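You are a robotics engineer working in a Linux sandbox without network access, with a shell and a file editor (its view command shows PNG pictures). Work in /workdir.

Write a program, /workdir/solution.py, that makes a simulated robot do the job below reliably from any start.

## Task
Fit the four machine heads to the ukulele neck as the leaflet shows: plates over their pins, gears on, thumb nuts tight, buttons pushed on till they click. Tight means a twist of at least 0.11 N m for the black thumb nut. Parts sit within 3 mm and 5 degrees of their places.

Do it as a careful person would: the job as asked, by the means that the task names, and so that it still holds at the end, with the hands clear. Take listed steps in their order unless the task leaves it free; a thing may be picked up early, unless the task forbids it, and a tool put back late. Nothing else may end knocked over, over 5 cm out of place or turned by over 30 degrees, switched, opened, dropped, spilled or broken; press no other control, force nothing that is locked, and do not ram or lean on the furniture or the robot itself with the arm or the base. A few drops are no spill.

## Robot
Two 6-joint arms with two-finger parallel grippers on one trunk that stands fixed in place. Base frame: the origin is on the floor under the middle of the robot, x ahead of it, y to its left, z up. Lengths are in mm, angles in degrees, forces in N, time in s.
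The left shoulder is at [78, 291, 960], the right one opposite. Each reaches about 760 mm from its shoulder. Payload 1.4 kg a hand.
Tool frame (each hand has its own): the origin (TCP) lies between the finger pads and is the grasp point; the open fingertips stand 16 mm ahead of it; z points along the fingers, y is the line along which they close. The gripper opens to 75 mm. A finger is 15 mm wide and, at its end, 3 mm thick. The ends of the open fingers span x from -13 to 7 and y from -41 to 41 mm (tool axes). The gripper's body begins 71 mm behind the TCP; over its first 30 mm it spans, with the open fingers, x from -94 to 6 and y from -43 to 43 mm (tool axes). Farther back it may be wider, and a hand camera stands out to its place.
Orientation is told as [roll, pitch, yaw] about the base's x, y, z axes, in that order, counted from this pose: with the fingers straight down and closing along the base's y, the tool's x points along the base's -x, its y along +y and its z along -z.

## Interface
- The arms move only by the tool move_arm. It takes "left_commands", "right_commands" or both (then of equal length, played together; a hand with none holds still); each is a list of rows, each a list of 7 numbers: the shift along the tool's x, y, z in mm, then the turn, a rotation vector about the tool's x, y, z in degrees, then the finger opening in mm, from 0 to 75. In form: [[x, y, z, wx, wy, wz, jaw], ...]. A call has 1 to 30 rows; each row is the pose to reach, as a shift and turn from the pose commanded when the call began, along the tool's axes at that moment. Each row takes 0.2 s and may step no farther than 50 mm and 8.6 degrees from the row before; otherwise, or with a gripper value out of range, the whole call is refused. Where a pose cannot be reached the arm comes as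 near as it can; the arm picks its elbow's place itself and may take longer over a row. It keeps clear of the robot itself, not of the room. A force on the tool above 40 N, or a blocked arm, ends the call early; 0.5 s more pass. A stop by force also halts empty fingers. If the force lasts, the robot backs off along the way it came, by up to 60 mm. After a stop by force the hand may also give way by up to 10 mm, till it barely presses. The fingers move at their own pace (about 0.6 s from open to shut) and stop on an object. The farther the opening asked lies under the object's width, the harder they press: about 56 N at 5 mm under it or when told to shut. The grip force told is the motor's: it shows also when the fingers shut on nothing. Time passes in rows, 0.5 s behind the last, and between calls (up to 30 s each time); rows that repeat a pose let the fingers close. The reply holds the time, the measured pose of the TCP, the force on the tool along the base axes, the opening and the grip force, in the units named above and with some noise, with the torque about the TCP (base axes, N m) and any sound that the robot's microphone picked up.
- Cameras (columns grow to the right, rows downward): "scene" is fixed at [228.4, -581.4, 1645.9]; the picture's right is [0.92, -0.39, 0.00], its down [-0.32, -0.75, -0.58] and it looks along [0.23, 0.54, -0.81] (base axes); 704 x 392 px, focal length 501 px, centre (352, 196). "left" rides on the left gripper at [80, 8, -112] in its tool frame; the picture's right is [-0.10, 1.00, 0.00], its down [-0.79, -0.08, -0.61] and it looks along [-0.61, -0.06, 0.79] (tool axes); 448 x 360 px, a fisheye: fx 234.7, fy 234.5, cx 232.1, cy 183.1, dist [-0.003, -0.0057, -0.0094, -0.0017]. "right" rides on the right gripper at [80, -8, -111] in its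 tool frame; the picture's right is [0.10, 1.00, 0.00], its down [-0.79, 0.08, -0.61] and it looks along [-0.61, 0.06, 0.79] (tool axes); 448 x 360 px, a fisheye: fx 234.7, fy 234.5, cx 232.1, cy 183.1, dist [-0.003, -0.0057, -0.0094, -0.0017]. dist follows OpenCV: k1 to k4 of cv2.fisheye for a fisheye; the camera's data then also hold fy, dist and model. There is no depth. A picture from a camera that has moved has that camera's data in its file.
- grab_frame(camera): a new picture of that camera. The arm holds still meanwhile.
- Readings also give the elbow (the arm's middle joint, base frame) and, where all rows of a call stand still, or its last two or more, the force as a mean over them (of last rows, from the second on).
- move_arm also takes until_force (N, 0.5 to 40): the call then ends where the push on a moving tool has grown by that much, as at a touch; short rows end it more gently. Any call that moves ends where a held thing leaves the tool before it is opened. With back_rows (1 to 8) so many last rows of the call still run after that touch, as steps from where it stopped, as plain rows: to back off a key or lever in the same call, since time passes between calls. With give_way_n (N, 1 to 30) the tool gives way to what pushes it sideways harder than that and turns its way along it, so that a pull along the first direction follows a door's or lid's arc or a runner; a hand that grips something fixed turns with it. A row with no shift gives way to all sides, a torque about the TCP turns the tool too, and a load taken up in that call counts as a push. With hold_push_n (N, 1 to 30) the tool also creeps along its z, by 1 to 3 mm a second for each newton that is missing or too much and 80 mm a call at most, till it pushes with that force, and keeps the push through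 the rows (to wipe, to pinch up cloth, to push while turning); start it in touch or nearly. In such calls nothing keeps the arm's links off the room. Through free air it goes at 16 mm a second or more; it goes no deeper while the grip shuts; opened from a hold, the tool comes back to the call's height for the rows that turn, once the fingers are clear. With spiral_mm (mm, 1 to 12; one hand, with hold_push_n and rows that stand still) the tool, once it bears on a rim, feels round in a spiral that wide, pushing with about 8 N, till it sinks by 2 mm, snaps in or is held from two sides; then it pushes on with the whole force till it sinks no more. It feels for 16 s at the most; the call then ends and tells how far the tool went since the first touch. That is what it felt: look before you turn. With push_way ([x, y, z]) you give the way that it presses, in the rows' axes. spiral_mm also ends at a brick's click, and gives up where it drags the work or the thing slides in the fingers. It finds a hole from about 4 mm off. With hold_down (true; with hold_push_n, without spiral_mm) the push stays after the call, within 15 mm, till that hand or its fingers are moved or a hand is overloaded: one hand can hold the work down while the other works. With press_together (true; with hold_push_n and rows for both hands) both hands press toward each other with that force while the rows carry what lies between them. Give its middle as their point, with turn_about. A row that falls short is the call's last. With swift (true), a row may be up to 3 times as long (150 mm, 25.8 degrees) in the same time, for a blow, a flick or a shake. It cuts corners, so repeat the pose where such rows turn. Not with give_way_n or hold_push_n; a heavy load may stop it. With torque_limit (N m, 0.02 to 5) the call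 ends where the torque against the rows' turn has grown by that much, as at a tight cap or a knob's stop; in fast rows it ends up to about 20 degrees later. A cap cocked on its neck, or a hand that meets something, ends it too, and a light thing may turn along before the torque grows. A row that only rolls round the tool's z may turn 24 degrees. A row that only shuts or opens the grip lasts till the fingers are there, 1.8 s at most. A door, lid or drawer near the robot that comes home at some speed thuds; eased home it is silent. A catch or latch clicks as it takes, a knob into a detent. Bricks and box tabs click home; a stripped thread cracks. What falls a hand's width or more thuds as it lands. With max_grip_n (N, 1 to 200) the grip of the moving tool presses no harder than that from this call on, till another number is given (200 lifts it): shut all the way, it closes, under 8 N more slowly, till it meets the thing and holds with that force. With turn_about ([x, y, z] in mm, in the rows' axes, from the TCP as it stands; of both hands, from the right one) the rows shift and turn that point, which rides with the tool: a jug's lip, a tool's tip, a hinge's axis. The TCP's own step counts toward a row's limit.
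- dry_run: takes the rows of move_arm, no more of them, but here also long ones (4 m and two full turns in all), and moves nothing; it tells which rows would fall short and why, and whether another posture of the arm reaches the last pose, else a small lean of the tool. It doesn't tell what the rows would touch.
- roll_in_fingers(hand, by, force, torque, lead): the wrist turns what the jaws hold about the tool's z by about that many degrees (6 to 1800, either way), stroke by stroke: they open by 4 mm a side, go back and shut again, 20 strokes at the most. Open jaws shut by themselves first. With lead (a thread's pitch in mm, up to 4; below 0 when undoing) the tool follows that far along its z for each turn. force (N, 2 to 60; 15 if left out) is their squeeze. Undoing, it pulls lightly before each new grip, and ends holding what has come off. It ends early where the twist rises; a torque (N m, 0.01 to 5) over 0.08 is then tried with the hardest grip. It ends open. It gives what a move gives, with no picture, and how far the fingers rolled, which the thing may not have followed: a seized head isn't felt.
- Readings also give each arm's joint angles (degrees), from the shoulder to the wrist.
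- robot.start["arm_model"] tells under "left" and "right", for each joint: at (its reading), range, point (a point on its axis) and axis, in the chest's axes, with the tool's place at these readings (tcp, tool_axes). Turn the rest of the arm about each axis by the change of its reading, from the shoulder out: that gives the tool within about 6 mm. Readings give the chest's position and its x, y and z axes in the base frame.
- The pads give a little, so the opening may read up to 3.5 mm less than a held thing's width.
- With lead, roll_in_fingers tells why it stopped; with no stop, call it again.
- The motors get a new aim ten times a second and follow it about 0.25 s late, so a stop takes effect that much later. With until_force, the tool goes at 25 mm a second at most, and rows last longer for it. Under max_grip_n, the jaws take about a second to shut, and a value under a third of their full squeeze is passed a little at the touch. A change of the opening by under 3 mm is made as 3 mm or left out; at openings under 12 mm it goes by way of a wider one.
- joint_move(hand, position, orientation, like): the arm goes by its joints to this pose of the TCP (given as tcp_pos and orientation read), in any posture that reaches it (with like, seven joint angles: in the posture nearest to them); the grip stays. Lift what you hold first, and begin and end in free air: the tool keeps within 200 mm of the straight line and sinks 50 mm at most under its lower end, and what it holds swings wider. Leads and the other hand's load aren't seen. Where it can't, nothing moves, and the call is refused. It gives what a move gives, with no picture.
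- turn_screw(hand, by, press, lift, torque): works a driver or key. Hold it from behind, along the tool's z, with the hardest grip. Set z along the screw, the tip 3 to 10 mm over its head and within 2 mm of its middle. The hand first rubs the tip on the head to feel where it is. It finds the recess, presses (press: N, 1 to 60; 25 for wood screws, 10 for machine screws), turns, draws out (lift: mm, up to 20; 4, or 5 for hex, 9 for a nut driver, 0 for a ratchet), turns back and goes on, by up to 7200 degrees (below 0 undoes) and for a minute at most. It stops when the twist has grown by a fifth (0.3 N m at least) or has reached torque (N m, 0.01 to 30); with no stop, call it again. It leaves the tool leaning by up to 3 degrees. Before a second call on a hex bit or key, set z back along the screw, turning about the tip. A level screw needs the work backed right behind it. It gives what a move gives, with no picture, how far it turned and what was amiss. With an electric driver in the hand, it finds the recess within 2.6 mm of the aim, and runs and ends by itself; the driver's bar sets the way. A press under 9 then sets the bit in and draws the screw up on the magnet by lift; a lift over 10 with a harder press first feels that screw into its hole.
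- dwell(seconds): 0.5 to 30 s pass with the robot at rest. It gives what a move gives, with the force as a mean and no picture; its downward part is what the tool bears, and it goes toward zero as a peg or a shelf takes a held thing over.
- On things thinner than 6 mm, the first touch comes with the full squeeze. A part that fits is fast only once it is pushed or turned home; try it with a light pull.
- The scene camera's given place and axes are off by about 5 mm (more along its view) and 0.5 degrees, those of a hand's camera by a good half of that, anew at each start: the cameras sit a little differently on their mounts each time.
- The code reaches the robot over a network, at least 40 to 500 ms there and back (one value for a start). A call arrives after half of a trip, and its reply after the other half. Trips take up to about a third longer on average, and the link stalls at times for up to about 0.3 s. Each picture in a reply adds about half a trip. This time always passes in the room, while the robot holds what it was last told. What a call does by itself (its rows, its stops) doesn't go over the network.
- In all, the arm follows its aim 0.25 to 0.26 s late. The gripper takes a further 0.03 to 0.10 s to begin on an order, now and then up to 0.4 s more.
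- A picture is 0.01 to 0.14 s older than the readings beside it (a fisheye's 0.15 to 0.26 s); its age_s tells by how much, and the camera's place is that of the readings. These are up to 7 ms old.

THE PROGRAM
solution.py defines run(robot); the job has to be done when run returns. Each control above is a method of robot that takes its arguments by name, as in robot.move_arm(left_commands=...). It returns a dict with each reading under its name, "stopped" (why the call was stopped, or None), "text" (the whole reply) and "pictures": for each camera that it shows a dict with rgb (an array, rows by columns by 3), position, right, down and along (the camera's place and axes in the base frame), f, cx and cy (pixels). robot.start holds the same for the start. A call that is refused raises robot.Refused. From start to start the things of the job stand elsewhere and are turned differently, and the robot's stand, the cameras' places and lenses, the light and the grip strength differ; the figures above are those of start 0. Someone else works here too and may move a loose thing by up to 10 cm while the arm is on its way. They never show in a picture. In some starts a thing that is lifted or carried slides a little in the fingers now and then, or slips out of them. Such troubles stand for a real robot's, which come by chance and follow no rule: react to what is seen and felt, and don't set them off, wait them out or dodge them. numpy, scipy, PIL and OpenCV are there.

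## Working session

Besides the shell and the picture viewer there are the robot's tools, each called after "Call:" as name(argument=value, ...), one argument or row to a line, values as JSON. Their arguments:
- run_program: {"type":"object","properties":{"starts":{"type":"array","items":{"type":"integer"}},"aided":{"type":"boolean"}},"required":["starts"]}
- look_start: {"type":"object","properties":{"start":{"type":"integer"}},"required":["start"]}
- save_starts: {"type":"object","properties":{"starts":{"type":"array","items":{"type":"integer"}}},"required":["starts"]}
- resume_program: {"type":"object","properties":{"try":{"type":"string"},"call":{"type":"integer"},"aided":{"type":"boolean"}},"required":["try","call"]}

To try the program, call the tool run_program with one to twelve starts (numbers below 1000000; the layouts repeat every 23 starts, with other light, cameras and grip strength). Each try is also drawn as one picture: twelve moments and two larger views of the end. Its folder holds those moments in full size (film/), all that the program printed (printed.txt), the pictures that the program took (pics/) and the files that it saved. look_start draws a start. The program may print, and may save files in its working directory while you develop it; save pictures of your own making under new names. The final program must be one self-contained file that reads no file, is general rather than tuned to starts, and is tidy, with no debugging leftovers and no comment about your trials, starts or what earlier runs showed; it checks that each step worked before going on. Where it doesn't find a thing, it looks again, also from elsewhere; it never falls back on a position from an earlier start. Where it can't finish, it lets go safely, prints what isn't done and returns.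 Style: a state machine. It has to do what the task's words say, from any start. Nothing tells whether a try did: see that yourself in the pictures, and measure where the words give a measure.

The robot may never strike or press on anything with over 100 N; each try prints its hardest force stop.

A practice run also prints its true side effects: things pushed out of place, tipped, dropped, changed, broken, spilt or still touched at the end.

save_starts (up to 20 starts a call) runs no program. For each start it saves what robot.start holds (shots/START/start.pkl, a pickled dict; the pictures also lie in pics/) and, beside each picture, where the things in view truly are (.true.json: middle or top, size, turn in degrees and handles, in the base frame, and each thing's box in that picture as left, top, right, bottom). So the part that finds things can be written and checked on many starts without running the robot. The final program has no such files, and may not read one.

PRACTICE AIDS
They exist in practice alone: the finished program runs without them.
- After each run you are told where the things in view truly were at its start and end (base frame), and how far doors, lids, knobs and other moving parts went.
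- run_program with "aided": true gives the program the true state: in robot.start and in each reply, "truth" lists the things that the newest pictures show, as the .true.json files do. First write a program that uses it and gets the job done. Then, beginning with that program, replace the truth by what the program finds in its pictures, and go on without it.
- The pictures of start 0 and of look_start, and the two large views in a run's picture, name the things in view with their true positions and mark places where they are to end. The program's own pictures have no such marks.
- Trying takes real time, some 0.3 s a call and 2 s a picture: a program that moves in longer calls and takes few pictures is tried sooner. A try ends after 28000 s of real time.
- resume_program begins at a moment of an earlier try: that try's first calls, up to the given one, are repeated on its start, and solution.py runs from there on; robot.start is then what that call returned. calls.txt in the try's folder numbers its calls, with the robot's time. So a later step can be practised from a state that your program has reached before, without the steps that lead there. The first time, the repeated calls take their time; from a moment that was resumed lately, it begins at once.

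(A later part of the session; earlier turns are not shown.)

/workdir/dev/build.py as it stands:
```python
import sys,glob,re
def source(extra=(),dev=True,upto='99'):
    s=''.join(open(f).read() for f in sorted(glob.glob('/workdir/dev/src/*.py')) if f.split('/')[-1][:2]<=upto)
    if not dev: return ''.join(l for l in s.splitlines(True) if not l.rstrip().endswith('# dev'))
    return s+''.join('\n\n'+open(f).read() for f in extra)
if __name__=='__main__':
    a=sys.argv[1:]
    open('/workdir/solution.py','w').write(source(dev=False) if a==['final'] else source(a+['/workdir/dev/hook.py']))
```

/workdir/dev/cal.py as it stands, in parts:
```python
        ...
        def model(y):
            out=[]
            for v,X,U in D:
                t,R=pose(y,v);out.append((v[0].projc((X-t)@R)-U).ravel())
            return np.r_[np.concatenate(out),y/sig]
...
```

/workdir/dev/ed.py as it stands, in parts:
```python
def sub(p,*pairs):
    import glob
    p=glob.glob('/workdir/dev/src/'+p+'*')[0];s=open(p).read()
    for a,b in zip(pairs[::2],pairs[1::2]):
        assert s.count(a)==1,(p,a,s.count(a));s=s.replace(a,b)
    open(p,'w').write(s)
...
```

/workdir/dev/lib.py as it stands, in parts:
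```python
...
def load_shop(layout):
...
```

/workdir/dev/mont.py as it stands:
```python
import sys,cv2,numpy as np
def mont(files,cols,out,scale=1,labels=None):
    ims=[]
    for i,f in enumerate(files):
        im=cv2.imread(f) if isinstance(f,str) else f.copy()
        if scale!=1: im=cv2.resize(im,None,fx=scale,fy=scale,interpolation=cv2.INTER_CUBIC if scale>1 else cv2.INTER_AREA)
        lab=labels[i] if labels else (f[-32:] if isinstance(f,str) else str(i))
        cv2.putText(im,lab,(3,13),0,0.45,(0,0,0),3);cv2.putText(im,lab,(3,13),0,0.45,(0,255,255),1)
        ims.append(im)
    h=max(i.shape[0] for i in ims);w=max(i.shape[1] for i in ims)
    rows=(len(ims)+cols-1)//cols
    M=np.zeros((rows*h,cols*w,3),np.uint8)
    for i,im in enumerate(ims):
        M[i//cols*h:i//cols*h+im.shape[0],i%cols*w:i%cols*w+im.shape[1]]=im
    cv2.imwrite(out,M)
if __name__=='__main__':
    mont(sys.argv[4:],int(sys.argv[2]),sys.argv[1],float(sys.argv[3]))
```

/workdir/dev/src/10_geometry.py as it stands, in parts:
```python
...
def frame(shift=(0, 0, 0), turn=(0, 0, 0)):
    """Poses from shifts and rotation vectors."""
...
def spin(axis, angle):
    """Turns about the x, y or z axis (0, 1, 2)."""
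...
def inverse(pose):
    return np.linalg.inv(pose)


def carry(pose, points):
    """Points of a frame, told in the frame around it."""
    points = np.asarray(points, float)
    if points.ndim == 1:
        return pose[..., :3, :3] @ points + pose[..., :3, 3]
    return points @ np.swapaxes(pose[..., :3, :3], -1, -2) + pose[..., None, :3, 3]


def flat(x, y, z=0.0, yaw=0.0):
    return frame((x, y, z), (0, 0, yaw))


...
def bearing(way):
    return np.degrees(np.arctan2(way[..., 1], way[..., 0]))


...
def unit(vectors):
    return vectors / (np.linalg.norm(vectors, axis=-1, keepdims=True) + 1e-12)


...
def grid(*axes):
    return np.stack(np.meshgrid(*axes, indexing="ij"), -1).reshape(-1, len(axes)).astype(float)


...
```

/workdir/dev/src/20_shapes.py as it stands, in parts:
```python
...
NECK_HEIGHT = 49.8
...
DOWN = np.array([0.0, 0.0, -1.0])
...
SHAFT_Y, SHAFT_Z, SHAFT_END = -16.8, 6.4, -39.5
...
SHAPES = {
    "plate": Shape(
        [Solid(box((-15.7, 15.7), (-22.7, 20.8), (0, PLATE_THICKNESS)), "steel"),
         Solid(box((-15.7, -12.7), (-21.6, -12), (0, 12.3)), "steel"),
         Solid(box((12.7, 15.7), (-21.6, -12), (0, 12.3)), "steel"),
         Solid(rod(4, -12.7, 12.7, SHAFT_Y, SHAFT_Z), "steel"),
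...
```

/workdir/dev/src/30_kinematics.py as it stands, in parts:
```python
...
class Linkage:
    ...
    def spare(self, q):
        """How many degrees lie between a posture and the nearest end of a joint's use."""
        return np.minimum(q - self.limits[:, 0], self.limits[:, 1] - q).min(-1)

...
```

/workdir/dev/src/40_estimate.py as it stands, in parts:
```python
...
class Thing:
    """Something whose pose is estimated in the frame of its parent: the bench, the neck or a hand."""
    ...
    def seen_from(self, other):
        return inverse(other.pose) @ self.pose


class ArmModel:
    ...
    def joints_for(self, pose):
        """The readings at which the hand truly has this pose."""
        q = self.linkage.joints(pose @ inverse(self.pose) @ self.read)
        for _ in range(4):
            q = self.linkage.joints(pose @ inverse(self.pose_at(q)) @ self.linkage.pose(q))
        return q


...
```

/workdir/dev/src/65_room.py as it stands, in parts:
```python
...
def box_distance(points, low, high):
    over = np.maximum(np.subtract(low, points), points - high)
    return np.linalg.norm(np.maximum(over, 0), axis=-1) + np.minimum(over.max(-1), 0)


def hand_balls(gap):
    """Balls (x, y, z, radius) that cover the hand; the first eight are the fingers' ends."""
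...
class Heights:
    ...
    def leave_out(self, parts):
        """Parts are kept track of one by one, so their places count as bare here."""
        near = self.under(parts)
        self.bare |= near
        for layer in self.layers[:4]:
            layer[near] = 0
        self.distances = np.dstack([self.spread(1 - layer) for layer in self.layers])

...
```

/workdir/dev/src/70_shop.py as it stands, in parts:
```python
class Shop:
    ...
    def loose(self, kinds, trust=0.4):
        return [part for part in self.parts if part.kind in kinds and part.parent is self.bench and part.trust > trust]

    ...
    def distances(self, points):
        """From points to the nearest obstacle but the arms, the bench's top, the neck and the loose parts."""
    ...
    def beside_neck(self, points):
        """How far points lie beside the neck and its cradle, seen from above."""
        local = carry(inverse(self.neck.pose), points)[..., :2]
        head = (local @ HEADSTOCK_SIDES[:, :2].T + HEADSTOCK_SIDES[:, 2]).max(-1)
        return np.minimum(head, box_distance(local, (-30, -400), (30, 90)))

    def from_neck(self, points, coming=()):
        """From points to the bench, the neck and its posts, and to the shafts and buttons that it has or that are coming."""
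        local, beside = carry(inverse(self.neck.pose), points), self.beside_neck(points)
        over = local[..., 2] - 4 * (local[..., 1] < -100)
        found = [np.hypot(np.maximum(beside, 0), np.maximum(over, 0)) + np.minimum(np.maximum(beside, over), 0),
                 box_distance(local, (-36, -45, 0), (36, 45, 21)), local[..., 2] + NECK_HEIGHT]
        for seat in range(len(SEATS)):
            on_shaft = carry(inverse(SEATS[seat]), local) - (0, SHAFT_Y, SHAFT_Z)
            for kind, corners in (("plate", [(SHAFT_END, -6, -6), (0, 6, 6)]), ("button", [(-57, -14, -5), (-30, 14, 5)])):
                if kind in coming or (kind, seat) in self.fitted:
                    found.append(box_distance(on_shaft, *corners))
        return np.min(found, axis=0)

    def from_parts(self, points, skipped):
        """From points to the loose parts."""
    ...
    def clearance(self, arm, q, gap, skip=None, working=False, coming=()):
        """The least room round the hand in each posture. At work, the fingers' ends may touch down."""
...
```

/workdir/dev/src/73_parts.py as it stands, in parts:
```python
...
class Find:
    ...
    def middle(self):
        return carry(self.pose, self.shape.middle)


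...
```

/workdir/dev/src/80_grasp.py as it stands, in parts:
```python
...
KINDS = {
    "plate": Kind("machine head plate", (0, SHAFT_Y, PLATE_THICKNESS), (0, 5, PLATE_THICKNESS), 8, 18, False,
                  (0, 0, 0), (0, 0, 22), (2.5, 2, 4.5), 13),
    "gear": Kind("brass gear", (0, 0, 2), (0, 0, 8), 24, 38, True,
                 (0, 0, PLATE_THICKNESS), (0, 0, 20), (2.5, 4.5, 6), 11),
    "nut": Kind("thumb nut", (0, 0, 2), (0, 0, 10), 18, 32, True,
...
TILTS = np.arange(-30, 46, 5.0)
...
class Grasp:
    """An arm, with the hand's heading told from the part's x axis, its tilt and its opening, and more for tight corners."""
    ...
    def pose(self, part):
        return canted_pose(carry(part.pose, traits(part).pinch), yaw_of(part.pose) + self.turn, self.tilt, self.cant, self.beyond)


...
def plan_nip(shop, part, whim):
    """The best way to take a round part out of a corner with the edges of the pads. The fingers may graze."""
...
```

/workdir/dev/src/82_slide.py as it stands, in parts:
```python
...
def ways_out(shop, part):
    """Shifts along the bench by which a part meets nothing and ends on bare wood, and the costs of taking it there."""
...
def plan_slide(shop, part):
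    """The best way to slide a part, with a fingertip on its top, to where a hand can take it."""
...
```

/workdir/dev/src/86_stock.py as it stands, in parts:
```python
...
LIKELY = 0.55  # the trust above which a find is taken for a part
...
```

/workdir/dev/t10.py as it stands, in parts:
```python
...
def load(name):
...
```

```bash
cd /workdir && cat dev/src/85_skills.py; cat dev/x_cramp.py; ls runs | grep start0$
```

```text
# ------------------------------------------------------------------------------------- skills

ON_BENCH = np.array([3, 3, 0, 0, 0, 8.0])
ON_HEADSTOCK = np.array([1.2, 1.2, 0.8, 3, 3, 5])
AS_TAKEN = np.array([0.8, 0.4, 0.4, 0.8, 0.8, 1.5])
IN_HAND = {"plate": np.array([2.5, 1, 2.5, 5, 8, 5]), "gear": np.array([2.5, 1, 2.5, 3, 8, 0]),
           "nut": np.array([2.5, 1, 2.5, 1, 2.5, 0]), "button": np.array([2.5, 1, 2.5, 3, 8, 5])}
ON_SEAT = np.array([0.4, 0.4, 0.3, 0.5, 0.5, 1.5])
ON_PIN = np.array([0.5, 0.5, 0.2, 0.2, 0.2, 2.5])
OFF_SEAT = np.array([2, 2, 5, 5, 5, 5.0])


class Missing(Trouble):
    """A part is not where it was last seen."""


def slack_of(part, slack):
    """An upright round part's turn about its own axis doesn't show."""
    return slack * (1, 1, 1, 1, 1, not traits(part).is_round)


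def lying_doubt(shop, part):
    return slack_of(part, ON_BENCH if shop.on_bench(part) else ON_HEADSTOCK)


def lay(shop, part, pose, doubt):
    """From now on the part lies near this pose: flat on the bench, or as it has fallen on the headstock."""
    part.parent, part.local = shop.bench, inverse(shop.bench.pose) @ pose
    if not shop.on_headstock(carry(pose, part.shape.middle)):
        part.local = flat(*part.local[:2, 3], 0, yaw_of(part.local))
    shop.belief.reset(part, np.zeros(6))
    shop.belief.loosen(part, doubt * lying_doubt(shop, part))


def hand_for(arm, pose):
    """The hand's pose that gives its part this pose."""
    return pose @ inverse(arm.held.seen_from(arm.model))


def touch_down(shop, arm, pose, level):
    """Lower the fingers' ends on to something at a level over the bench, and learn the hand's height."""
    toe = TOES[carry(pose, TOES)[:, 2].argmin()] - (0, (arm.gap / 2 + 2) * np.clip(10 * pose[2, 1], -1, 1), 0)
    for _ in range(3):
        arm.glide(pose, toe, 2.5 * DOWN)
        if arm.model.pose_at(arm.aimed_joints)[2, 3] < arm.pose[2, 3] - 1.5 or arm.force[2] > 1.5:
            break
        pose = raised(pose, -3)
    above = carry(arm.pose, toe)[2] - shop.bench.pose[2, 3] - level
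    if above > 4.5:
        raise Trouble("the fingers came down on top of something")
    shop.note_touch(arm.model, toe, shop.bench, level)


def pick(shop, part, grasp):
    arm, kind, lies_low = grasp.arm, traits(part), shop.on_bench(part)
    height = max(part.shape.corners[:, 2].max() + 3, 15)
    arm.move([arm.model.joints_for(raised(grasp.pose(part), height - kind.pinch[2]))], grasp.opening, settle=True)
    view = shop.look(arm)
    seen = lies_low and shop.measure(view, part, slack=lying_doubt(shop, part)) or shop.measure(view, part, 0.25)
    if not seen and shop.shows(view, part) and not part.is_shy:
        raise Missing(f"the {kind.name} has gone")
    if lies_low:
        level = PLATE_THICKNESS * (part.kind == "plate")
        touch_down(shop, arm, raised(grasp.pose(part), level - kind.pinch[2]), level)
    arm.glide(grasp.pose(part))
    note("pick off", twist_of(inverse(grasp.pose(part)) @ arm.pose))  # dev
    if grasp.opening < kind.opening and np.linalg.norm(carry(arm.pose, TIP) - carry(grasp.pose(part), TIP)) > 3.5:
        raise Trouble(f"the fingers do not get round the {kind.name}")
    arm.set_jaw(kind.width + 4, kind.width - 1, 0, 0, 0)
    note("gap", arm.gap, arm.reply[arm.side + "_finger_force"])  # dev
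    if not -4 < arm.gap - kind.width < 2.5:
        raise Trouble(f"the fingers did not close on the {kind.name}")
    take_over(arm, part, grasp)


def take_over(arm, part, grasp):
    """The part is in the fingers: they have centred it and turned it square."""
    kind, hand = traits(part), arm.pose
    pinch = carry(part.pose, kind.pinch)
    pinch -= hand[:3, 1] * ((pinch - hand[:3, 3]) @ hand[:3, 1])
    heading = np.degrees(np.arctan2(-hand[0, 1], hand[1, 1]))
    pose = flat(*pinch, heading) @ spin(0, grasp.cant) @ spin(2, 0 if kind.is_round else -grasp.turn) @ frame(-np.array(kind.pinch))
    arm.held, arm.hold = part, inverse(hand) @ pose
    part.put(arm.model, arm.hold, slack_of(part, AS_TAKEN))


def lift_off(shop, arm):
    """Lift the held part, slanting away from the neck if it lies close beside it."""
    shifts, part = np.pad(circle(10), ((0, 0), (0, 1))), arm.held
    room = shop.beside_neck(carry(part.pose, part.shape.dots) + shifts[:, None]).min(1)
    away = shifts[room.argmax()] * (room.max() < 16 and not shop.on_headstock(part.middle))
    arm.move([arm.model.joints_for(arm.within_reach(frame(away - rise * DOWN) @ arm.pose)) for rise in (15, HOVER)], step=12)


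def check_hold(shop, arm):
    """Look at the held part, and at the neck if it shows. Returns the view."""
    part = arm.held
    if not holds(arm):
        raise Missing(f"the {KINDS[part.kind].name} has slipped out")
    view = shop.look(arm)
    if part.kind == "plate":
        shop.measure(view, part, 0.4, 10, IN_HAND[part.kind])
    else:
        # Gloss and round flanks mislead every picture alike, so these must not add up against how the part was taken.
        part.put(arm.model, arm.hold, slack_of(part, AS_TAKEN))
        if not shop.measure(view, part, 0.55 if part.kind == "button" else 0.4, 10) and shop.measure(view, part, 0.78, 10, IN_HAND[part.kind]):
            arm.hold = part.seen_from(arm.model)
    return view


def holds(arm):
    return arm.held is not None and arm.gap > KINDS[arm.held.kind].width - 5


def let_go(shop, arm, parent, opening):
    part, arm.held = arm.held, None
    if part is not None:
        part.hand_over(parent)
    q = arm.model.q
    arm.play([q] * 5, [arm.jaw, arm.jaw, opening, opening, opening], max_grip_n=200)
    arm.lift(18)


def set_down(shop, arm, goal):
    """Lay the held part on the bench."""
    part = arm.held
    shop.travel(arm, hand_for(arm, raised(goal, 25)))
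    check_hold(shop, arm)
    arm.glide(hand_for(arm, goal), carry(part.seen_from(arm.model), traits(part).pinch), 3 * DOWN, step=4)
    note("set down at", part.seen_from(shop.bench)[2, 3], arm.force)  # dev
    let_go(shop, arm, shop.bench, traits(part).opening)
    doubt, part.shape = 2 if part.is_tipped else 0.5, SHAPES[part.kind]
    lay(shop, part, part.pose, doubt)


def offset(shop, part, home):
    """The part's twist from its home, which is told in the neck's frame."""
    return twist_of(inverse(home) @ part.seen_from(shop.neck))


def line_up(shop, arm, goal):
    """Bring the held part to a pose in the neck's frame, looking and correcting."""
    for attempt in range(4):
        view = check_hold(shop, arm)
        off = offset(shop, arm.held, goal)
        note("line up", off)  # dev
        if view.anchored and attempt and np.linalg.norm(off[:3]) < 1.8:
            return
        hand = hand_for(arm, shop.neck.pose @ goal)
        if np.linalg.norm(off[3:]) > 15 or arm.linkage.spare(arm.model.joints_for(hand)) < 1:
            raise Trouble("the part has shifted too far in the fingers")
        arm.glide(hand)


def lower(shop, arm, home, height, force=0, aside=(0, 0)):
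    """Bring the held part to a height over its home and press. Returns the height that it gets to."""
    point = arm.held.seen_from(arm.model)[:3, 3]
    arm.glide(hand_for(arm, shop.neck.pose @ flat(*aside, height) @ home), point, force * DOWN)
    note("lower", height, force, offset(shop, arm.held, home), arm.force)  # dev
    return offset(shop, arm.held, home)[2]


def ring(count, radius):
    """Places to try, the first in the middle, then ever farther out."""
    turns = np.arange(count)
    return radius * np.sqrt(turns / (count - 1))[:, None] * np.c_[np.cos(2.4 * turns), np.sin(2.4 * turns)]


def thread(shop, arm, home):
    """Get the held part's hole over the tip of its post, lifting off and looking again where it misses."""
    kind = KINDS[arm.held.kind]
    for attempt, aside in enumerate(ring(7, 2.5)):
        if kind.rest:
            caught = feel_post(shop, arm, home, aside, (-1) ** attempt)
        else:
            caught = lower(shop, arm, home, kind.threaded, 0, aside) < kind.threaded + 2.5
        if caught:
            return
        lower(shop, arm, home, kind.entry[2] - 1)
        check_hold(shop, arm)
    raise Trouble(f"the {kind.name} misses its post")


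def feel_post(shop, arm, home, aside, way):
    """A nut takes in no more than the post's point.

    Whether that already holds it, or else it rests lower at a place than with its face on the post."""
    kind, beside = KINDS["nut"], 6 * way * unit((inverse(shop.neck.pose) @ arm.pose)[:2, 1])
    if lower(shop, arm, home, kind.entry[2], 0, beside) < 9 and np.linalg.norm(offset(shop, arm.held, home)[:2]) < 3.2:
        return lower(shop, arm, home, kind.threaded, 2) < 9
    top = lower(shop, arm, home, kind.threaded + 1, 3, beside)
    lower(shop, arm, home, max(top + 2.5, kind.entry[2] - 2), 0, aside)
    return 0.8 < top - lower(shop, arm, home, top - 1.8, 3, aside) < 4.5


def work_down(shop, arm, home, height, attempt, lean=6, press=2.0, drag=2.5):
    """Coax the held part past what it has caught on at a height."""
    angle = 2.4 * attempt
    way = arm.pose[:3, 1] * np.cos(angle) + np.cross(arm.pose[:3, 1], DOWN) * np.sin(angle)
    goal = hand_for(arm, shop.neck.pose @ raised(home, height))
    arm.coax(goal, arm.held.seen_from(arm.model)[:3, 3], press * DOWN, drag * way, lean, True)
    note("coax", attempt, offset(shop, arm.held, home), arm.force)  # dev
    return offset(shop, arm.held, home)[2]


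def sink(shop, arm, home):
    """Get the held part past the shoulder of its post and down to its home."""
    kind = KINDS[arm.held.kind]
    shoulder = SHOULDER - kind.home[2]
    height = lower(shop, arm, home, shoulder - 3.5)
    for attempt in range(6):
        if height < shoulder - 2:
            return lower(shop, arm, home, 0, 3)
        height = work_down(shop, arm, home, shoulder - 1, attempt)
    raise Trouble(f"the {kind.name} does not go down its post")


def draw_off(shop, arm, home):
    """Draw the held part back the way it went on. False if it is fast."""
    entry = np.array(KINDS[arm.held.kind].entry)
    way = (shop.neck.pose @ home)[:3, :3] @ unit(entry)
    for _ in range(2):
        left = np.linalg.norm(entry) + 4 - offset(shop, arm.held, home)[:3] @ unit(entry)
        if left < 4:
            return True
        arm.glide(arm.within_reach(frame(left * way) @ arm.pose), arm.held.seen_from(arm.model)[:3, 3])
    return offset(shop, arm.held, home)[:3] @ unit(entry) > np.linalg.norm(entry) - 4


def sits_well(shop, part, home):
    off = offset(shop, part, home)
    note("AFTER", part.kind, off)  # dev
    errors = np.linalg.norm(off[:2]), off[2] - KINDS[part.kind].rest, np.linalg.norm(slack_of(part, off)[3:])
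    return np.less(errors, KINDS[part.kind].leeway).all()


def inspect(shop, arm, part, home):
    """Whether a part that was let go at its home sits there, as seen from here or else from elsewhere."""
    for attempt, arm in enumerate((arm, arm, shop.other(arm))):
        if attempt:
            shop.park(shop.other(arm))
            poses, _ = viewpoints(shop, arm, carry(shop.neck.pose @ home, (0, 0, 0)), (150, 180), 95)
            if not len(poses):
                continue
            shop.travel(arm, poses[shop.random.integers(len(poses))], 50)
        part.put(shop.neck, raised(home, KINDS[part.kind].rest), slack_of(part, ON_SEAT))
        view, support = shop.look(arm), 0.65 if part.kind == "nut" else 0.55
        if view.anchored and shop.measure(view, part, support, slack=slack_of(part, OFF_SEAT)) and sits_well(shop, part, home):
            return True
    return False
_choose=Job.choose;_after=Job.after_trouble
def after_trouble(self,state):
    self.n=getattr(self,'n',0)+1
    return self.report if self.n>4 else _after(self,state)
def choose(self):
    shop=self.shop
    if _LOG[-1][2].get('t',0)>900: return self.finish
    if self.pushes_left: return self.make_room
    parts=[(taking_costs(shop,p).min(),p) for k in ('gear','nut') for p in self.likeliest(k) if p.balks<5]
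    parts=[(min(c,50)+(p.kind=='nut')*-1,p) for c,p in parts if c>15]
    if not parts: return self.finish
    self.part=min(parts,key=lambda a:a[0])[1];self.aside=True;self.step=self.steps[self.part.kind,0]
    return self.approach
Job.choose=choose;Job.after_trouble=after_trouble
003_start0
005_start0
020_start0
021_start0
022_start0
027_start0
```

View /workdir/start0/pics/000_scene.png

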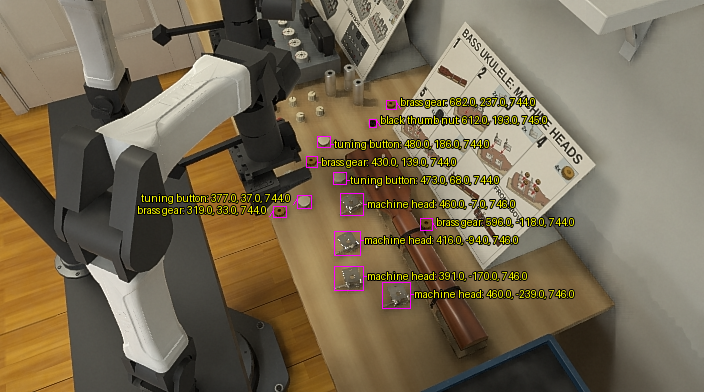

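```bash
cd /workdir && cat > dev/t16.py <<'E'
"debug sweep with the plate's edge"
import lib
from lib import *
shop=load_shop(0)
for k,xy in (('gear',(53,-126)),('nut',(53,17))):
    p=Thing(shop.belief,k,SHAPES[k],shop.bench,shop.neck.seen_from(shop.bench)@flat(*xy,-NECK_HEIGHT),np.zeros(6));p.trust=.8;shop.parts.append(p)
shop.heights.leave_out(shop.loose(KINDS,.6))
part=p
print(shop.arms[0].linkage.limits)
shifts,onward=ways_out(shop,p)
plate=shop.loose(['plate'],LIKELY)[0]
np.set_printoptions(linewidth=200,suppress=True,precision=0)
options=grid(np.argsort(onward)[:2],(-1,1),(6,10,14),(0,5,10,15,20,25))
shift=shifts[options[:,0].astype(int)];way=unit(shift)
edge,depth,pitch=options.T[1:]
lift=np.maximum(3+depth*np.sin(np.radians(pitch)),4)
facing=frame(np.c_[np.tile(part.middle[:2],(len(options),1)),shop.bench.pose[2,3]+lift])@spin(2,bearing(way)+90*(1-edge))
plates=facing@spin(0,-pitch)@frame(-np.c_[15.7*edge,20.8-depth,np.ones(len(options))])
out=-10*facing[:,:3,1];start=-(9+7)*way;end=shift-9*way
ways=frame(np.array([start+out-60*DOWN,start+out,*np.linspace(start,end,6),end-6*way+out,end-6*way+out-60*DOWN]))@plates
dots = carry(ways, plate.shape.dots)
d1=shop.distances(dots).min((0,2));d2=shop.from_parts(dots,[part,plate]).min((0,2));d3=shop.beside_neck(dots[[0,-1]]).min((0,2))
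res=[]
for arm in shop.arms:
 for turn in (0,180):
  for tilt in TILTS:
    g=Grasp(arm,turn,tilt,18);hold=inverse(g.pose(plate))@plate.pose
    hands=ways@inverse(hold);q=g.arm.model.joints_for(hands);spare=g.arm.linkage.spare(q).min(0);room=shop.clearance(g.arm,q,8,part,True).min(0)
    for i in range(len(options)):
        res.append((min(spare[i]/2,room[i],d1[i]+3,d2[i]+3,d3[i]+3),arm.side,turn,tilt,options[i],'spare',round(spare[i]),'room',round(room[i]),round(d1[i]),round(d2[i]),round(d3[i])))
for r in sorted(res,key=lambda r:-r[0])[:25]: print(*r)
E
python3 dev/t16.py
```

```text
[[-173.    148.  ]
 [ -88.    118.  ]
 [  21.77  175.  ]
 [ -88.     88.  ]
 [   2.    178.  ]
 [-118.    118.  ]]
0.23803258283190054 left 180 30.0 [ 4.  1.  6. 20.] spare 3 room 0 4 16 12
-0.00010991601159382469 left 0 -20.0 [ 4.  1.  6. 20.] spare 8 room 0 4 16 12
-0.00010991601214627167 left 0 -20.0 [ 5.  1.  6. 20.] spare 8 room 0 3 14 13
-0.16813482270475077 left 0 -30.0 [ 4.  1.  6. 15.] spare 0 room 0 2 15 12
-0.16813482270481295 left 0 -30.0 [ 5.  1.  6. 15.] spare 0 room 0 1 14 12
-0.19151044854388388 left 0 -25.0 [ 4.  1. 10. 15.] spare 0 room 0 5 12 8
-0.1915104485440775 left 0 -25.0 [ 5.  1. 10. 15.] spare 0 room 0 4 10 8
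-1.0095499419789675 left 180 30.0 [ 4.  1. 10. 20.] spare 9 room -1 8 12 8
-1.4057054750088334 left 180 35.0 [ 4.  1.  6. 20.] spare 14 room -1 4 16 12
-1.5262087908601902 left 0 -25.0 [ 4.  1.  6. 20.] spare 9 room -2 4 16 12
-1.5262087908602773 left 0 -25.0 [ 5.  1.  6. 20.] spare 9 room -2 3 14 13
-1.9779690320651753 left 180 30.0 [ 4.  1.  6. 25.] spare 25 room -2 7 16 13
-1.9912942737958392 left 0 -20.0 [ 5.  1. 10. 20.] spare 8 room -2 7 10 9
-2.0264241388649458 left 0 -20.0 [ 4.  1. 10. 20.] spare 8 room -2 8 12 8
-2.1410321260482004 left 0 -15.0 [ 5.  1.  6. 20.] spare 7 room -2 3 14 13
-2.1410321260483816 left 0 -15.0 [ 4.  1.  6. 20.] spare 7 room -2 4 16 12
-2.250667075467504 left 180 25.0 [ 4.  1.  6. 25.] spare 18 room -2 7 16 13
-2.743985202975212 left 0 -20.0 [ 5.  1.  6. 25.] spare 9 room -3 6 14 13
-2.743985202975427 left 0 -20.0 [ 4.  1.  6. 25.] spare 9 room -3 7 16 13
-2.8709704657259714 left 180 20.0 [ 4.  1.  6. 25.] spare 7 room -3 7 16 13
-2.870970465726117 left 180 20.0 [ 5.  1.  6. 25.] spare 7 room -3 6 14 13
-2.943800287429937 left 180 40.0 [ 4.  1. 10. 15.] spare 0 room -3 5 12 8
-3.0 left 180 40.0 [ 4.  1.  6. 20.] spare 21 room -3 4 16 12
-3.036002190020781 left 0 -5.0 [ 4.  1.  6. 25.] spare 5 room -3 7 16 13
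-3.0360021900210086 left 0 -5.0 [ 5.  1.  6. 25.] spare 5 room -3 6 14 13
```

```bash
cd /workdir && cat > dev/t16.py <<'E'
"debug sweep with the plate's edge"
import lib
from lib import *
shop=load_shop(0)
for k,xy in (('gear',(53,-126)),('nut',(53,17))):
    p=Thing(shop.belief,k,SHAPES[k],shop.bench,shop.neck.seen_from(shop.bench)@flat(*xy,-NECK_HEIGHT),np.zeros(6));p.trust=.8;shop.parts.append(p)
shop.heights.leave_out(shop.loose(KINDS,.6))
part=p
plate=shop.loose(['plate'],LIKELY)[0]
np.set_printoptions(linewidth=200,suppress=True,precision=0)
shift=np.array([0,110,0.]);way=unit(shift)
# blades: frame with origin at the tip, x = outward normal, y toward the tip
blades={'shaft':flat(SHAFT_END,SHAFT_Y+2.3,SHAFT_Z-1,90),'edge':flat(15.7,20.8,1)}
for name,blade in blades.items():
  options=grid((-10,-5,0,5,10,15,20,25),(6,10),np.arange(0,46,5))
  skew,depth,pitch=options.T
  lift=np.maximum(3+depth*np.sin(np.radians(pitch)),4)
  facing=frame(np.c_[np.tile(part.middle[:2],(len(options),1)),shop.bench.pose[2,3]+lift])@spin(2,bearing(way)-skew)
  plates=facing@spin(0,-pitch)@frame(np.outer(depth,(0,1,0)))@inverse(blade)
  out=-10*facing[:,:3,1];start=-(9+7)*way+0*out;end=shift-9*way+0*out
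  ways=frame(np.array([start+out-60*DOWN,start+out,*np.linspace(start,end,6),end-6*way+out,end-6*way+out-60*DOWN]))@plates
  dots = carry(ways, plate.shape.dots)
  d1=shop.distances(dots).min((0,2));d2=shop.from_parts(dots,[part,plate]).min((0,2));d3=shop.beside_neck(dots[[0,-1]]).min((0,2))
  res=[]
  for arm in shop.arms[:1]:
   for turn in (0,180):
    for tilt in TILTS:
      g=Grasp(arm,turn,tilt,18);hold=inverse(g.pose(plate))@plate.pose
      hands=ways@inverse(hold);q=g.arm.model.joints_for(hands);spare=g.arm.linkage.spare(q).min(0);room=shop.clearance(g.arm,q,8,part,True).min(0)
      for i in range(len(options)):
        if lift[i]<7.5 and spare[i]>5: res.append((round(min(room[i],d1[i]+3,d2[i]+3,d3[i]+3),1),name,turn,tilt,options[i],'spare',round(spare[i]),'room',round(room[i]),round(d1[i]),round(d2[i]),round(d3[i])))
  for r in sorted(res,key=lambda r:-r[0])[:16]: print(*r)
E
python3 dev/t16.py; python3 - <<'E'
import json,glob
for f in glob.glob('/workdir/shots/0/pics/*.true.json'):
    for t in json.load(open(f)):
        if 'nut' in str(t) or 'neck' in str(t) : print(f[-22:],str(t)[:200])
E
```

```text
0.2 shaft 0 10.0 [ 0.  6. 30.] spare 13 room 0 -1 14 12
-0.3 shaft 0 10.0 [-5.  6. 30.] spare 7 room 0 0 14 13
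-0.3 shaft 0 10.0 [ 5.  6. 30.] spare 17 room 0 -3 13 12
-0.5 shaft 0 5.0 [ 0.  6. 35.] spare 14 room -1 3 14 12
-0.7 shaft 0 15.0 [ 0. 10. 25.] spare 15 room -1 -1 10 8
-1.0 shaft 0 5.0 [-5.  6. 35.] spare 9 room -1 4 14 13
-1.2 shaft 0 15.0 [-5. 10. 25.] spare 10 room -1 -1 11 9
-1.6 shaft 0 15.0 [ 0.  6. 25.] spare 12 room -2 -5 13 12
-1.9 shaft 0 5.0 [ 5.  6. 35.] spare 18 room -2 0 13 12
-2.0 shaft 0 15.0 [-5.  6. 25.] spare 6 room -2 -4 14 12
-2.1 shaft 0 0.0 [ 0.  6. 40.] spare 15 room -2 7 14 13
-2.1 shaft 0 15.0 [ 5. 10. 25.] spare 19 room -2 -4 9 8
-2.2 shaft 0 10.0 [10.  6. 30.] spare 19 room -1 -5 13 11
-2.3 shaft 0 20.0 [-5. 10. 20.] spare 9 room -2 -4 10 8
-2.3 shaft 0 20.0 [ 0. 10. 20.] spare 14 room -2 -5 10 8
-2.6 shaft 0 0.0 [-5.  6. 40.] spare 11 room -3 8 15 13
0.6 edge 0 -20.0 [ 5.  6. 20.] spare 5 room 1 4 14 10
-0.0 edge 0 -20.0 [ 0.  6. 20.] spare 8 room 0 4 14 12
-0.3 edge 0 -25.0 [ 5.  6. 20.] spare 9 room 0 4 14 10
-0.6 edge 0 -30.0 [ 5.  6. 20.] spare 11 room -1 4 14 10
-0.8 edge 180 30.0 [-10.   6.  20.] spare 12 room -1 1 14 12
-1.0 edge 0 -20.0 [ 5. 10. 20.] spare 11 room -1 8 10 6
-1.3 edge 180 30.0 [-10.  10.  20.] spare 16 room -1 4 10 9
-1.5 edge 0 -25.0 [ 0.  6. 20.] spare 9 room -2 4 14 12
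-1.6 edge 0 -15.0 [ 5. 10. 20.] spare 5 room -2 8 10 6
-1.7 edge 0 -20.0 [15.  6. 25.] spare 9 room -2 9 13 5
-1.8 edge 180 30.0 [-5. 10. 20.] spare 13 room -2 6 10 9
-2.0 edge 0 -20.0 [ 0. 10. 20.] spare 8 room -2 7 10 9
-2.0 edge 0 -15.0 [10.  6. 25.] spare 18 room -2 8 13 7
-2.1 edge 0 -20.0 [10.  6. 25.] spare 19 room -2 8 13 7
-2.1 edge 0 -15.0 [ 0.  6. 20.] spare 7 room -2 4 14 12
-2.1 edge 180 30.0 [-5.  6. 25.] spare 27 room -2 6 14 13
```

```bash
cd /workdir && ls runs/027_start0; cat dev/nuthist.py; python3 dev/nuthist.py 027_start0 0 400 nut | head -30
```

```text
calls.txt
film
film.png
log.pkl
notes.txt
pics
printed.txt
solution.py
"python3 dev/nuthist.py RUN from to name-part -> true places of things near the headstock by call"
from lib import *
d=glob.glob(f'/workdir/runs/{sys.argv[1]}*')[0];a,b=int(sys.argv[2]),int(sys.argv[3]);start,log=pickle.load(open(d+'/log.pkl','rb'));last=None
for n,l in enumerate(log,1):
    if a<=n<=b and l[2].get('truth'):
        T=[(t['centre'],t['size'],t['yaw']) for t in l[2]['truth'] if sys.argv[4] in t['name'] and (t['centre'][2]>760 or len(sys.argv)>5)]
        if T!=last: print(n,*[f"{np.round(c).astype(int).tolist()}{np.round(s).astype(int).tolist()}{y:.0f}".replace(' ','') for c,s,y in T])
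        last=T
1
```

```bash
cd /workdir && python3 - <<'E'
import pickle,glob
seen={}
for d in sorted(glob.glob('runs/*_start0'))+sorted(glob.glob('runs/*_start23'))+sorted(glob.glob('runs/*_start46')):
    try: start,log=pickle.load(open(d+'/log.pkl','rb'))
    except Exception as e: print(d,e);continue
    s={}
    for n,l in enumerate(log,1):
        for t in l[2].get('truth') or []:
            if 'nut' in t['name'] or 'neck' in t['name'] or 'leaf' in t['name'] or 'crad' in t['name']:
                s.setdefault((t['name'],tuple(round(c) for c in t['centre']),tuple(round(c) for c in t['size']),t['yaw']),[]).append(n)
    print(d,len(log))
    for k,v in list(s.items())[:8]: print('   ',k,v[:6],len(v))
E
grep -n "SURVEYED\|FOUND" runs/027_start0/notes.txt | cut -c1-600 | head
```

```text
runs/003_start0 [Errno 2] No such file or directory: 'runs/003_start0/log.pkl'
runs/005_start0 [Errno 2] No such file or directory: 'runs/005_start0/log.pkl'
runs/020_start0 [Errno 2] No such file or directory: 'runs/020_start0/log.pkl'
runs/021_start0 1106
runs/022_start0 50
    ('black thumb nut', (612, 193, 745), (18, 18, 10), -126.0) [1, 2, 3, 4, 5, 6] 49
    ('black thumb nut', (574, 133, 745), (18, 18, 10), -55.0) [1, 2, 3, 4, 5, 6] 49
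    ('black thumb nut', (515, 114, 745), (18, 18, 10), -21.0) [1, 2, 3, 4, 5, 6] 49
runs/027_start0 55
    ('black thumb nut', (612, 193, 745), (18, 18, 10), -126.0) [1, 2, 3, 4, 5, 6] 55
    ('black thumb nut', (574, 133, 745), (18, 18, 10), -55.0) [1, 2, 3, 4, 5, 18] 41
    ('black thumb nut', (515, 114, 745), (18, 18, 10), -21.0) [1, 2, 3, 4, 5, 6] 55
    ('machine head leaflet', (746, -50, 873), (420, 193, 265), -90.0) [23, 24, 25, 26, 39, 40] 10
runs/029_start23 920
    ('black thumb nut', (612, 193, 745), (18, 18, 10), -126.0) [1, 2, 3, 4, 5, 6] 396
    ('black thumb nut', (574, 133, 745), (18, 18, 10), -55.0) [1, 2, 3, 4, 5, 6] 498
    ('black thumb nut', (515, 114, 745), (18, 18, 10), -21.0) [1, 2, 3, 4, 5, 6] 627
    ('machine head leaflet', (746, -50, 873), (420, 193, 265), -90.0) [23, 24, 25, 26, 39, 40] 559
    ('black thumb nut', (597, 26, 745), (18, 18, 10), -1.0) [334, 335, 336, 337, 338, 339] 24
    ('black thumb nut', (612, 194, 747), (18, 18, 10), -126.0) [397] 1
    ('black thumb nut', (610, 194, 775), (18, 18, 10), -126.0) [398] 1
    ('black thumb nut', (611, 194, 775), (18, 18, 10), -126.0) [399] 1
runs/030_start46 326
    ('black thumb nut', (612, 193, 745), (18, 18, 10), -126.0) [1, 2, 3, 4, 5, 6] 204
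    ('black thumb nut', (574, 133, 745), (18, 18, 10), -55.0) [1, 2, 3, 4, 5, 6] 236
    ('black thumb nut', (515, 114, 745), (18, 18, 10), -21.0) [1, 2, 3, 4, 5, 6] 291
    ('machine head leaflet', (746, -50, 873), (420, 193, 265), -90.0) [23, 24, 25, 26, 36, 37] 62
    ('black thumb nut', (597, 26, 745), (18, 18, 10), -1.0) [48, 49, 56, 57, 58, 59] 62
    ('machine head leaflet', (747, -50, 873), (420, 193, 265), -90.0) [158, 159, 160, 179, 180, 181] 11
    ('black thumb nut', (596, 197, 748), (18, 18, 10), -102.0) [205, 206, 207, 208, 209, 210] 10
    ('black thumb nut', (598, 196, 752), (18, 18, 10), -102.0) [215] 1
26:[55 t=173] SURVEYED ('gear', 1.0, 423.0, 142.0) ('gear', 1.0, 593.0, -113.0) ('nut', 1.0, 566.0, 139.0) ('nut', 1.0, 602.0, 199.0) ('button', 1.0, 466.0, 71.0) ('button', 1.0, 471.0, 191.0) ('button', 1.0, 365.0, 118.0) ('button', 0.98, 371.0, 38.0) ('nut', 0.93, 508.0, 118.0) ('plate', 0.89, 455.0, -5.0) ('gear', 0.85, 313.0, 35.0) ('plate', 0.84, 412.0, -94.0) ('plate', 0.82, 457.0, -237.0) ('gear', 0.77, 672.0, 246.0) ('plate', 0.73, 388.0, -169.0) ('button', 0.6, 125.0, 425.0) ('gear', 0.44, 131.0, 61.0) ('button', 0.38, 491.0, 351.0) ('button', 0.38, 447.0, 289.0) ('button', 0.36, 494.
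```

```bash
cd /workdir && cat >> dev/t16.py <<'E'
print()
for name,turn,tilt,(skew,depth,pitch) in (('shaft',0,10,(0,6,30)),('shaft',0,5,(0,6,35)),('edge',0,-20,(0,6,20)),('edge',180,30,(-10,10,20))):
  blade=blades[name];lift=max(3+depth*np.sin(np.radians(pitch)),4)
  facing=flat(*part.middle[:2],shop.bench.pose[2,3]+lift)@spin(2,90-skew)
  P=facing@spin(0,-pitch)@flat(0,depth)@inverse(blade)
  g=Grasp(shop.arms[0],turn,tilt,18);hold=inverse(g.pose(plate))@plate.pose
  for dy in (-16,0,30,60):
    H=flat(0,dy)@P@inverse(hold);b=hand_balls(8);pts=carry(H,b[:,:3])
    r=shop.from_neck(pts)-b[:,3];r[:8]=99;i=r.argmin();r2=shop.distances(pts)-b[:,3];j=r2.argmin()
    print(name,turn,tilt,dy,'neck',r[i].round(1),b[i],carry(inverse(shop.neck.pose),pts[i]),'other',r2[j].round(),b[j],'spare',g.arm.linkage.spare(g.arm.model.joints_for(H)).round())
E
python3 dev/t16.py | tail -17
```

```text
shaft 0 10 -16 neck 1.2 [ -3. -14. -42.  10.] [ 47. -15.  19.] other 23.0 [-3.  6. 15.  2.] spare 26.0
shaft 0 10 0 neck 1.5 [ -3. -14. -42.  10.] [48.  1. 19.] other 22.0 [-3.  6. 15.  2.] spare 32.0
shaft 0 10 30 neck 2.0 [ -3. -14. -42.  10.] [48. 31. 19.] other 21.0 [-3.  6. 15.  2.] spare 40.0
shaft 0 10 60 neck 4.9 [  4. -18. -31.   2.] [50. 57.  6.] other 20.0 [-3.  6. 15.  2.] spare 47.0
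shaft 0 5 -16 neck -0.5 [ -3. -14. -42.  10.] [ 45. -15.  21.] other 25.0 [-3.  6. 15.  2.] spare 27.0
shaft 0 5 0 neck -0.2 [ -3. -14. -42.  10.] [46.  1. 21.] other 25.0 [-3.  6. 15.  2.] spare 33.0
shaft 0 5 30 neck 0.3 [ -3. -14. -42.  10.] [46. 31. 21.] other 24.0 [-3.  6. 15.  2.] spare 41.0
shaft 0 5 60 neck 5.8 [  1. -10. -20.   6.] [58. 65.  2.] other 23.0 [-3.  6. 15.  2.] spare 48.0
edge 0 -20 -16 neck -0.0 [ -5.  16. -62.  12.] [42. 15. 32.] other 19.0 [-3. -6. 15.  2.] spare 8.0
edge 0 -20 0 neck 0.1 [ -5.  16. -62.  12.] [42. 31. 32.] other 19.0 [-3. -6. 15.  2.] spare 10.0
edge 0 -20 30 neck 0.7 [-32.  13. -42.  10.] [55. 79.  6.] other 18.0 [-3. -6. 15.  2.] spare 13.0
edge 0 -20 60 neck 5.7 [  4.  18. -31.   2.] [50. 71.  7.] other 17.0 [-3. -6. 15.  2.] spare 16.0
edge 180 30 -16 neck -1.3 [ -3. -14. -42.  10.] [45.  8. 15.] other 21.0 [ 6.  6. 15.  2.] spare 28.0
edge 180 30 0 neck -1.2 [ -5. -16. -62.  12.] [36. 30. 32.] other 20.0 [ 6.  6. 15.  2.] spare 32.0
edge 180 30 30 neck -0.3 [  4. -18. -31.   2.] [47. 55.  2.] other 19.0 [ 6.  6. 15.  2.] spare 39.0
edge 180 30 60 neck 4.5 [  4. -18. -31.   2.] [47. 85.  2.] other 18.0 [ 6.  6. 15.  2.] spare 44.0
```

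```bash
cd /workdir && cat dev/ed.py && python3 - <<'E'
import sys;sys.path.insert(0,'dev')
from ed import *
sub('70','''                 box_distance(local, (-36, -45, 0), (36, 45, 21)), local[..., 2] + NECK_HEIGHT]
''','''                 box_distance(local, -posts, posts), local[..., 2] + NECK_HEIGHT]
''','''        over = local[..., 2] - 4 * (local[..., 1] < -100)
''','''        over, posts = local[..., 2] - 4 * (local[..., 1] < -100), np.array((36, 45, 21) if self.fitted or coming else (27, 38, 18))
''')
E
cat >> dev/t16.py <<'E'
print('slide',plan_slide(shop,part).cost,'nip',plan_nip(shop,part,0).cost)
shop.leaflet.local=shop.leaflet.local@flat(42,0)
print('slide',plan_slide(shop,part).cost,'nip',plan_nip(shop,part,0).cost)
E
python3 dev/t16.py
```

```text
def sub(p,*pairs):
    import glob
    p=glob.glob('/workdir/dev/src/'+p+'*')[0];s=open(p).read()
    for a,b in zip(pairs[::2],pairs[1::2]):
        assert s.count(a)==1,(p,a,s.count(a));s=s.replace(a,b)
    open(p,'w').write(s)
def cut(p,a,b,new):
    import glob
    p=glob.glob('/workdir/dev/src/'+p+'*')[0];s=open(p).read()
    assert s.count(a)==1,(p,a,s.count(a));i=s.index(a);j=s.index(b,i+1) if b else len(s)
    open(p,'w').write(s[:i]+new+s[j:])
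4.5 shaft 0 0.0 [ 0.  6. 40.] spare 15 room 4 7 14 13
4.5 shaft 0 5.0 [ 0.  6. 35.] spare 14 room 5 3 14 12
4.4 shaft 0 5.0 [-5.  6. 35.] spare 9 room 4 4 14 13
3.8 shaft 0 -5.0 [ 0.  6. 45.] spare 17 room 4 11 14 13
3.8 shaft 0 0.0 [-5.  6. 40.] spare 11 room 4 8 15 13
3.5 shaft 0 0.0 [ 5.  6. 40.] spare 19 room 4 4 14 12
3.5 shaft 0 5.0 [ 5.  6. 35.] spare 18 room 4 0 13 12
3.3 shaft 0 -5.0 [-5.  6. 45.] spare 12 room 3 12 15 13
3.0 shaft 0 -5.0 [ 5.  6. 45.] spare 20 room 3 9 14 12
2.4 shaft 0 0.0 [10.  6. 40.] spare 22 room 2 2 13 12
2.3 shaft 0 -5.0 [10.  6. 45.] spare 23 room 2 7 14 12
1.8 shaft 0 10.0 [ 0.  6. 30.] spare 13 room 2 -1 14 12
1.6 shaft 0 -5.0 [15.  6. 45.] spare 25 room 2 5 13 12
1.6 shaft 0 10.0 [-5.  6. 30.] spare 7 room 2 0 14 13
1.5 shaft 0 5.0 [10.  6. 35.] spare 20 room 3 -1 13 11
1.4 shaft 0 5.0 [ 0.  6. 40.] spare 30 room 1 7 14 13
4.0 edge 0 -5.0 [ 0.  6. 25.] spare 5 room 4 7 14 12
3.9 edge 180 35.0 [20.  6. 25.] spare 7 room 4 10 13 2
3.7 edge 180 35.0 [15.  6. 25.] spare 16 room 4 9 13 5
3.6 edge 0 -25.0 [15.  6. 25.] spare 6 room 4 9 13 5
3.4 edge 0 -5.0 [ 5.  6. 25.] spare 10 room 3 7 14 10
3.3 edge 0 -25.0 [ 5.  6. 20.] spare 9 room 3 4 14 10
3.2 edge 0 0.0 [ 5.  6. 25.] spare 6 room 3 7 14 10
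3.1 edge 0 -20.0 [ 5.  6. 20.] spare 5 room 3 4 14 10
2.8 edge 180 30.0 [20.  6. 25.] spare 8 room 3 10 13 2
2.7 edge 0 -25.0 [10.  6. 25.] spare 19 room 3 8 13 7
2.7 edge 0 -15.0 [10.  6. 25.] spare 18 room 3 8 13 7
2.7 edge 0 -10.0 [ 5.  6. 25.] spare 11 room 3 7 14 10
2.7 edge 180 20.0 [ 0.  6. 25.] spare 7 room 3 7 14 12
2.7 edge 180 20.0 [ 5.  6. 25.] spare 8 room 3 7 14 10
2.6 edge 0 -20.0 [15.  6. 25.] spare 9 room 3 9 13 5
2.5 edge 180 30.0 [15.  6. 25.] spare 15 room 3 9 13 5

shaft 0 10 -16 neck 4.9 [  4.  18. -31.   2.] [49. 16.  6.] other 23.0 [-3.  6. 15.  2.] spare 26.0
shaft 0 10 0 neck 4.9 [  4.  18. -31.   2.] [49. 32.  6.] other 22.0 [-3.  6. 15.  2.] spare 32.0
shaft 0 10 30 neck 4.9 [  4.  18. -31.   2.] [50. 62.  6.] other 21.0 [-3.  6. 15.  2.] spare 40.0
shaft 0 10 60 neck 4.9 [  4. -18. -31.   2.] [50. 57.  6.] other 20.0 [-3.  6. 15.  2.] spare 47.0
shaft 0 5 -16 neck 6.0 [  1.  10. -20.   6.] [57.  9.  2.] other 25.0 [-3.  6. 15.  2.] spare 27.0
shaft 0 5 0 neck 6.0 [  1.  10. -20.   6.] [57. 25.  2.] other 25.0 [-3.  6. 15.  2.] spare 33.0
shaft 0 5 30 neck 5.8 [  1.  10. -20.   6.] [58. 55.  2.] other 24.0 [-3.  6. 15.  2.] spare 41.0
shaft 0 5 60 neck 5.8 [  1. -10. -20.   6.] [58. 65.  2.] other 23.0 [-3.  6. 15.  2.] spare 48.0
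edge 0 -20 -16 neck 0.9 [-32.  13. -42.  10.] [55. 33.  6.] other 19.0 [-3. -6. 15.  2.] spare 8.0
edge 0 -20 0 neck 0.8 [-32.  13. -42.  10.] [55. 49.  6.] other 19.0 [-3. -6. 15.  2.] spare 10.0
edge 0 -20 30 neck 0.7 [-32.  13. -42.  10.] [55. 79.  6.] other 18.0 [-3. -6. 15.  2.] spare 13.0
edge 0 -20 60 neck 5.7 [  4.  18. -31.   2.] [50. 71.  7.] other 17.0 [-3. -6. 15.  2.] spare 16.0
edge 180 30 -16 neck -0.2 [  4. -18. -31.   2.] [46.  9.  2.] other 21.0 [ 6.  6. 15.  2.] spare 28.0
edge 180 30 0 neck -0.3 [  4. -18. -31.   2.] [46. 25.  2.] other 20.0 [ 6.  6. 15.  2.] spare 32.0
edge 180 30 30 neck -0.3 [  4. -18. -31.   2.] [47. 55.  2.] other 19.0 [ 6.  6. 15.  2.] spare 39.0
edge 180 30 60 neck 4.5 [  4. -18. -31.   2.] [47. 85.  2.] other 18.0 [ 6.  6. 15.  2.] spare 44.0
slide inf nip inf
slide inf nip inf
```

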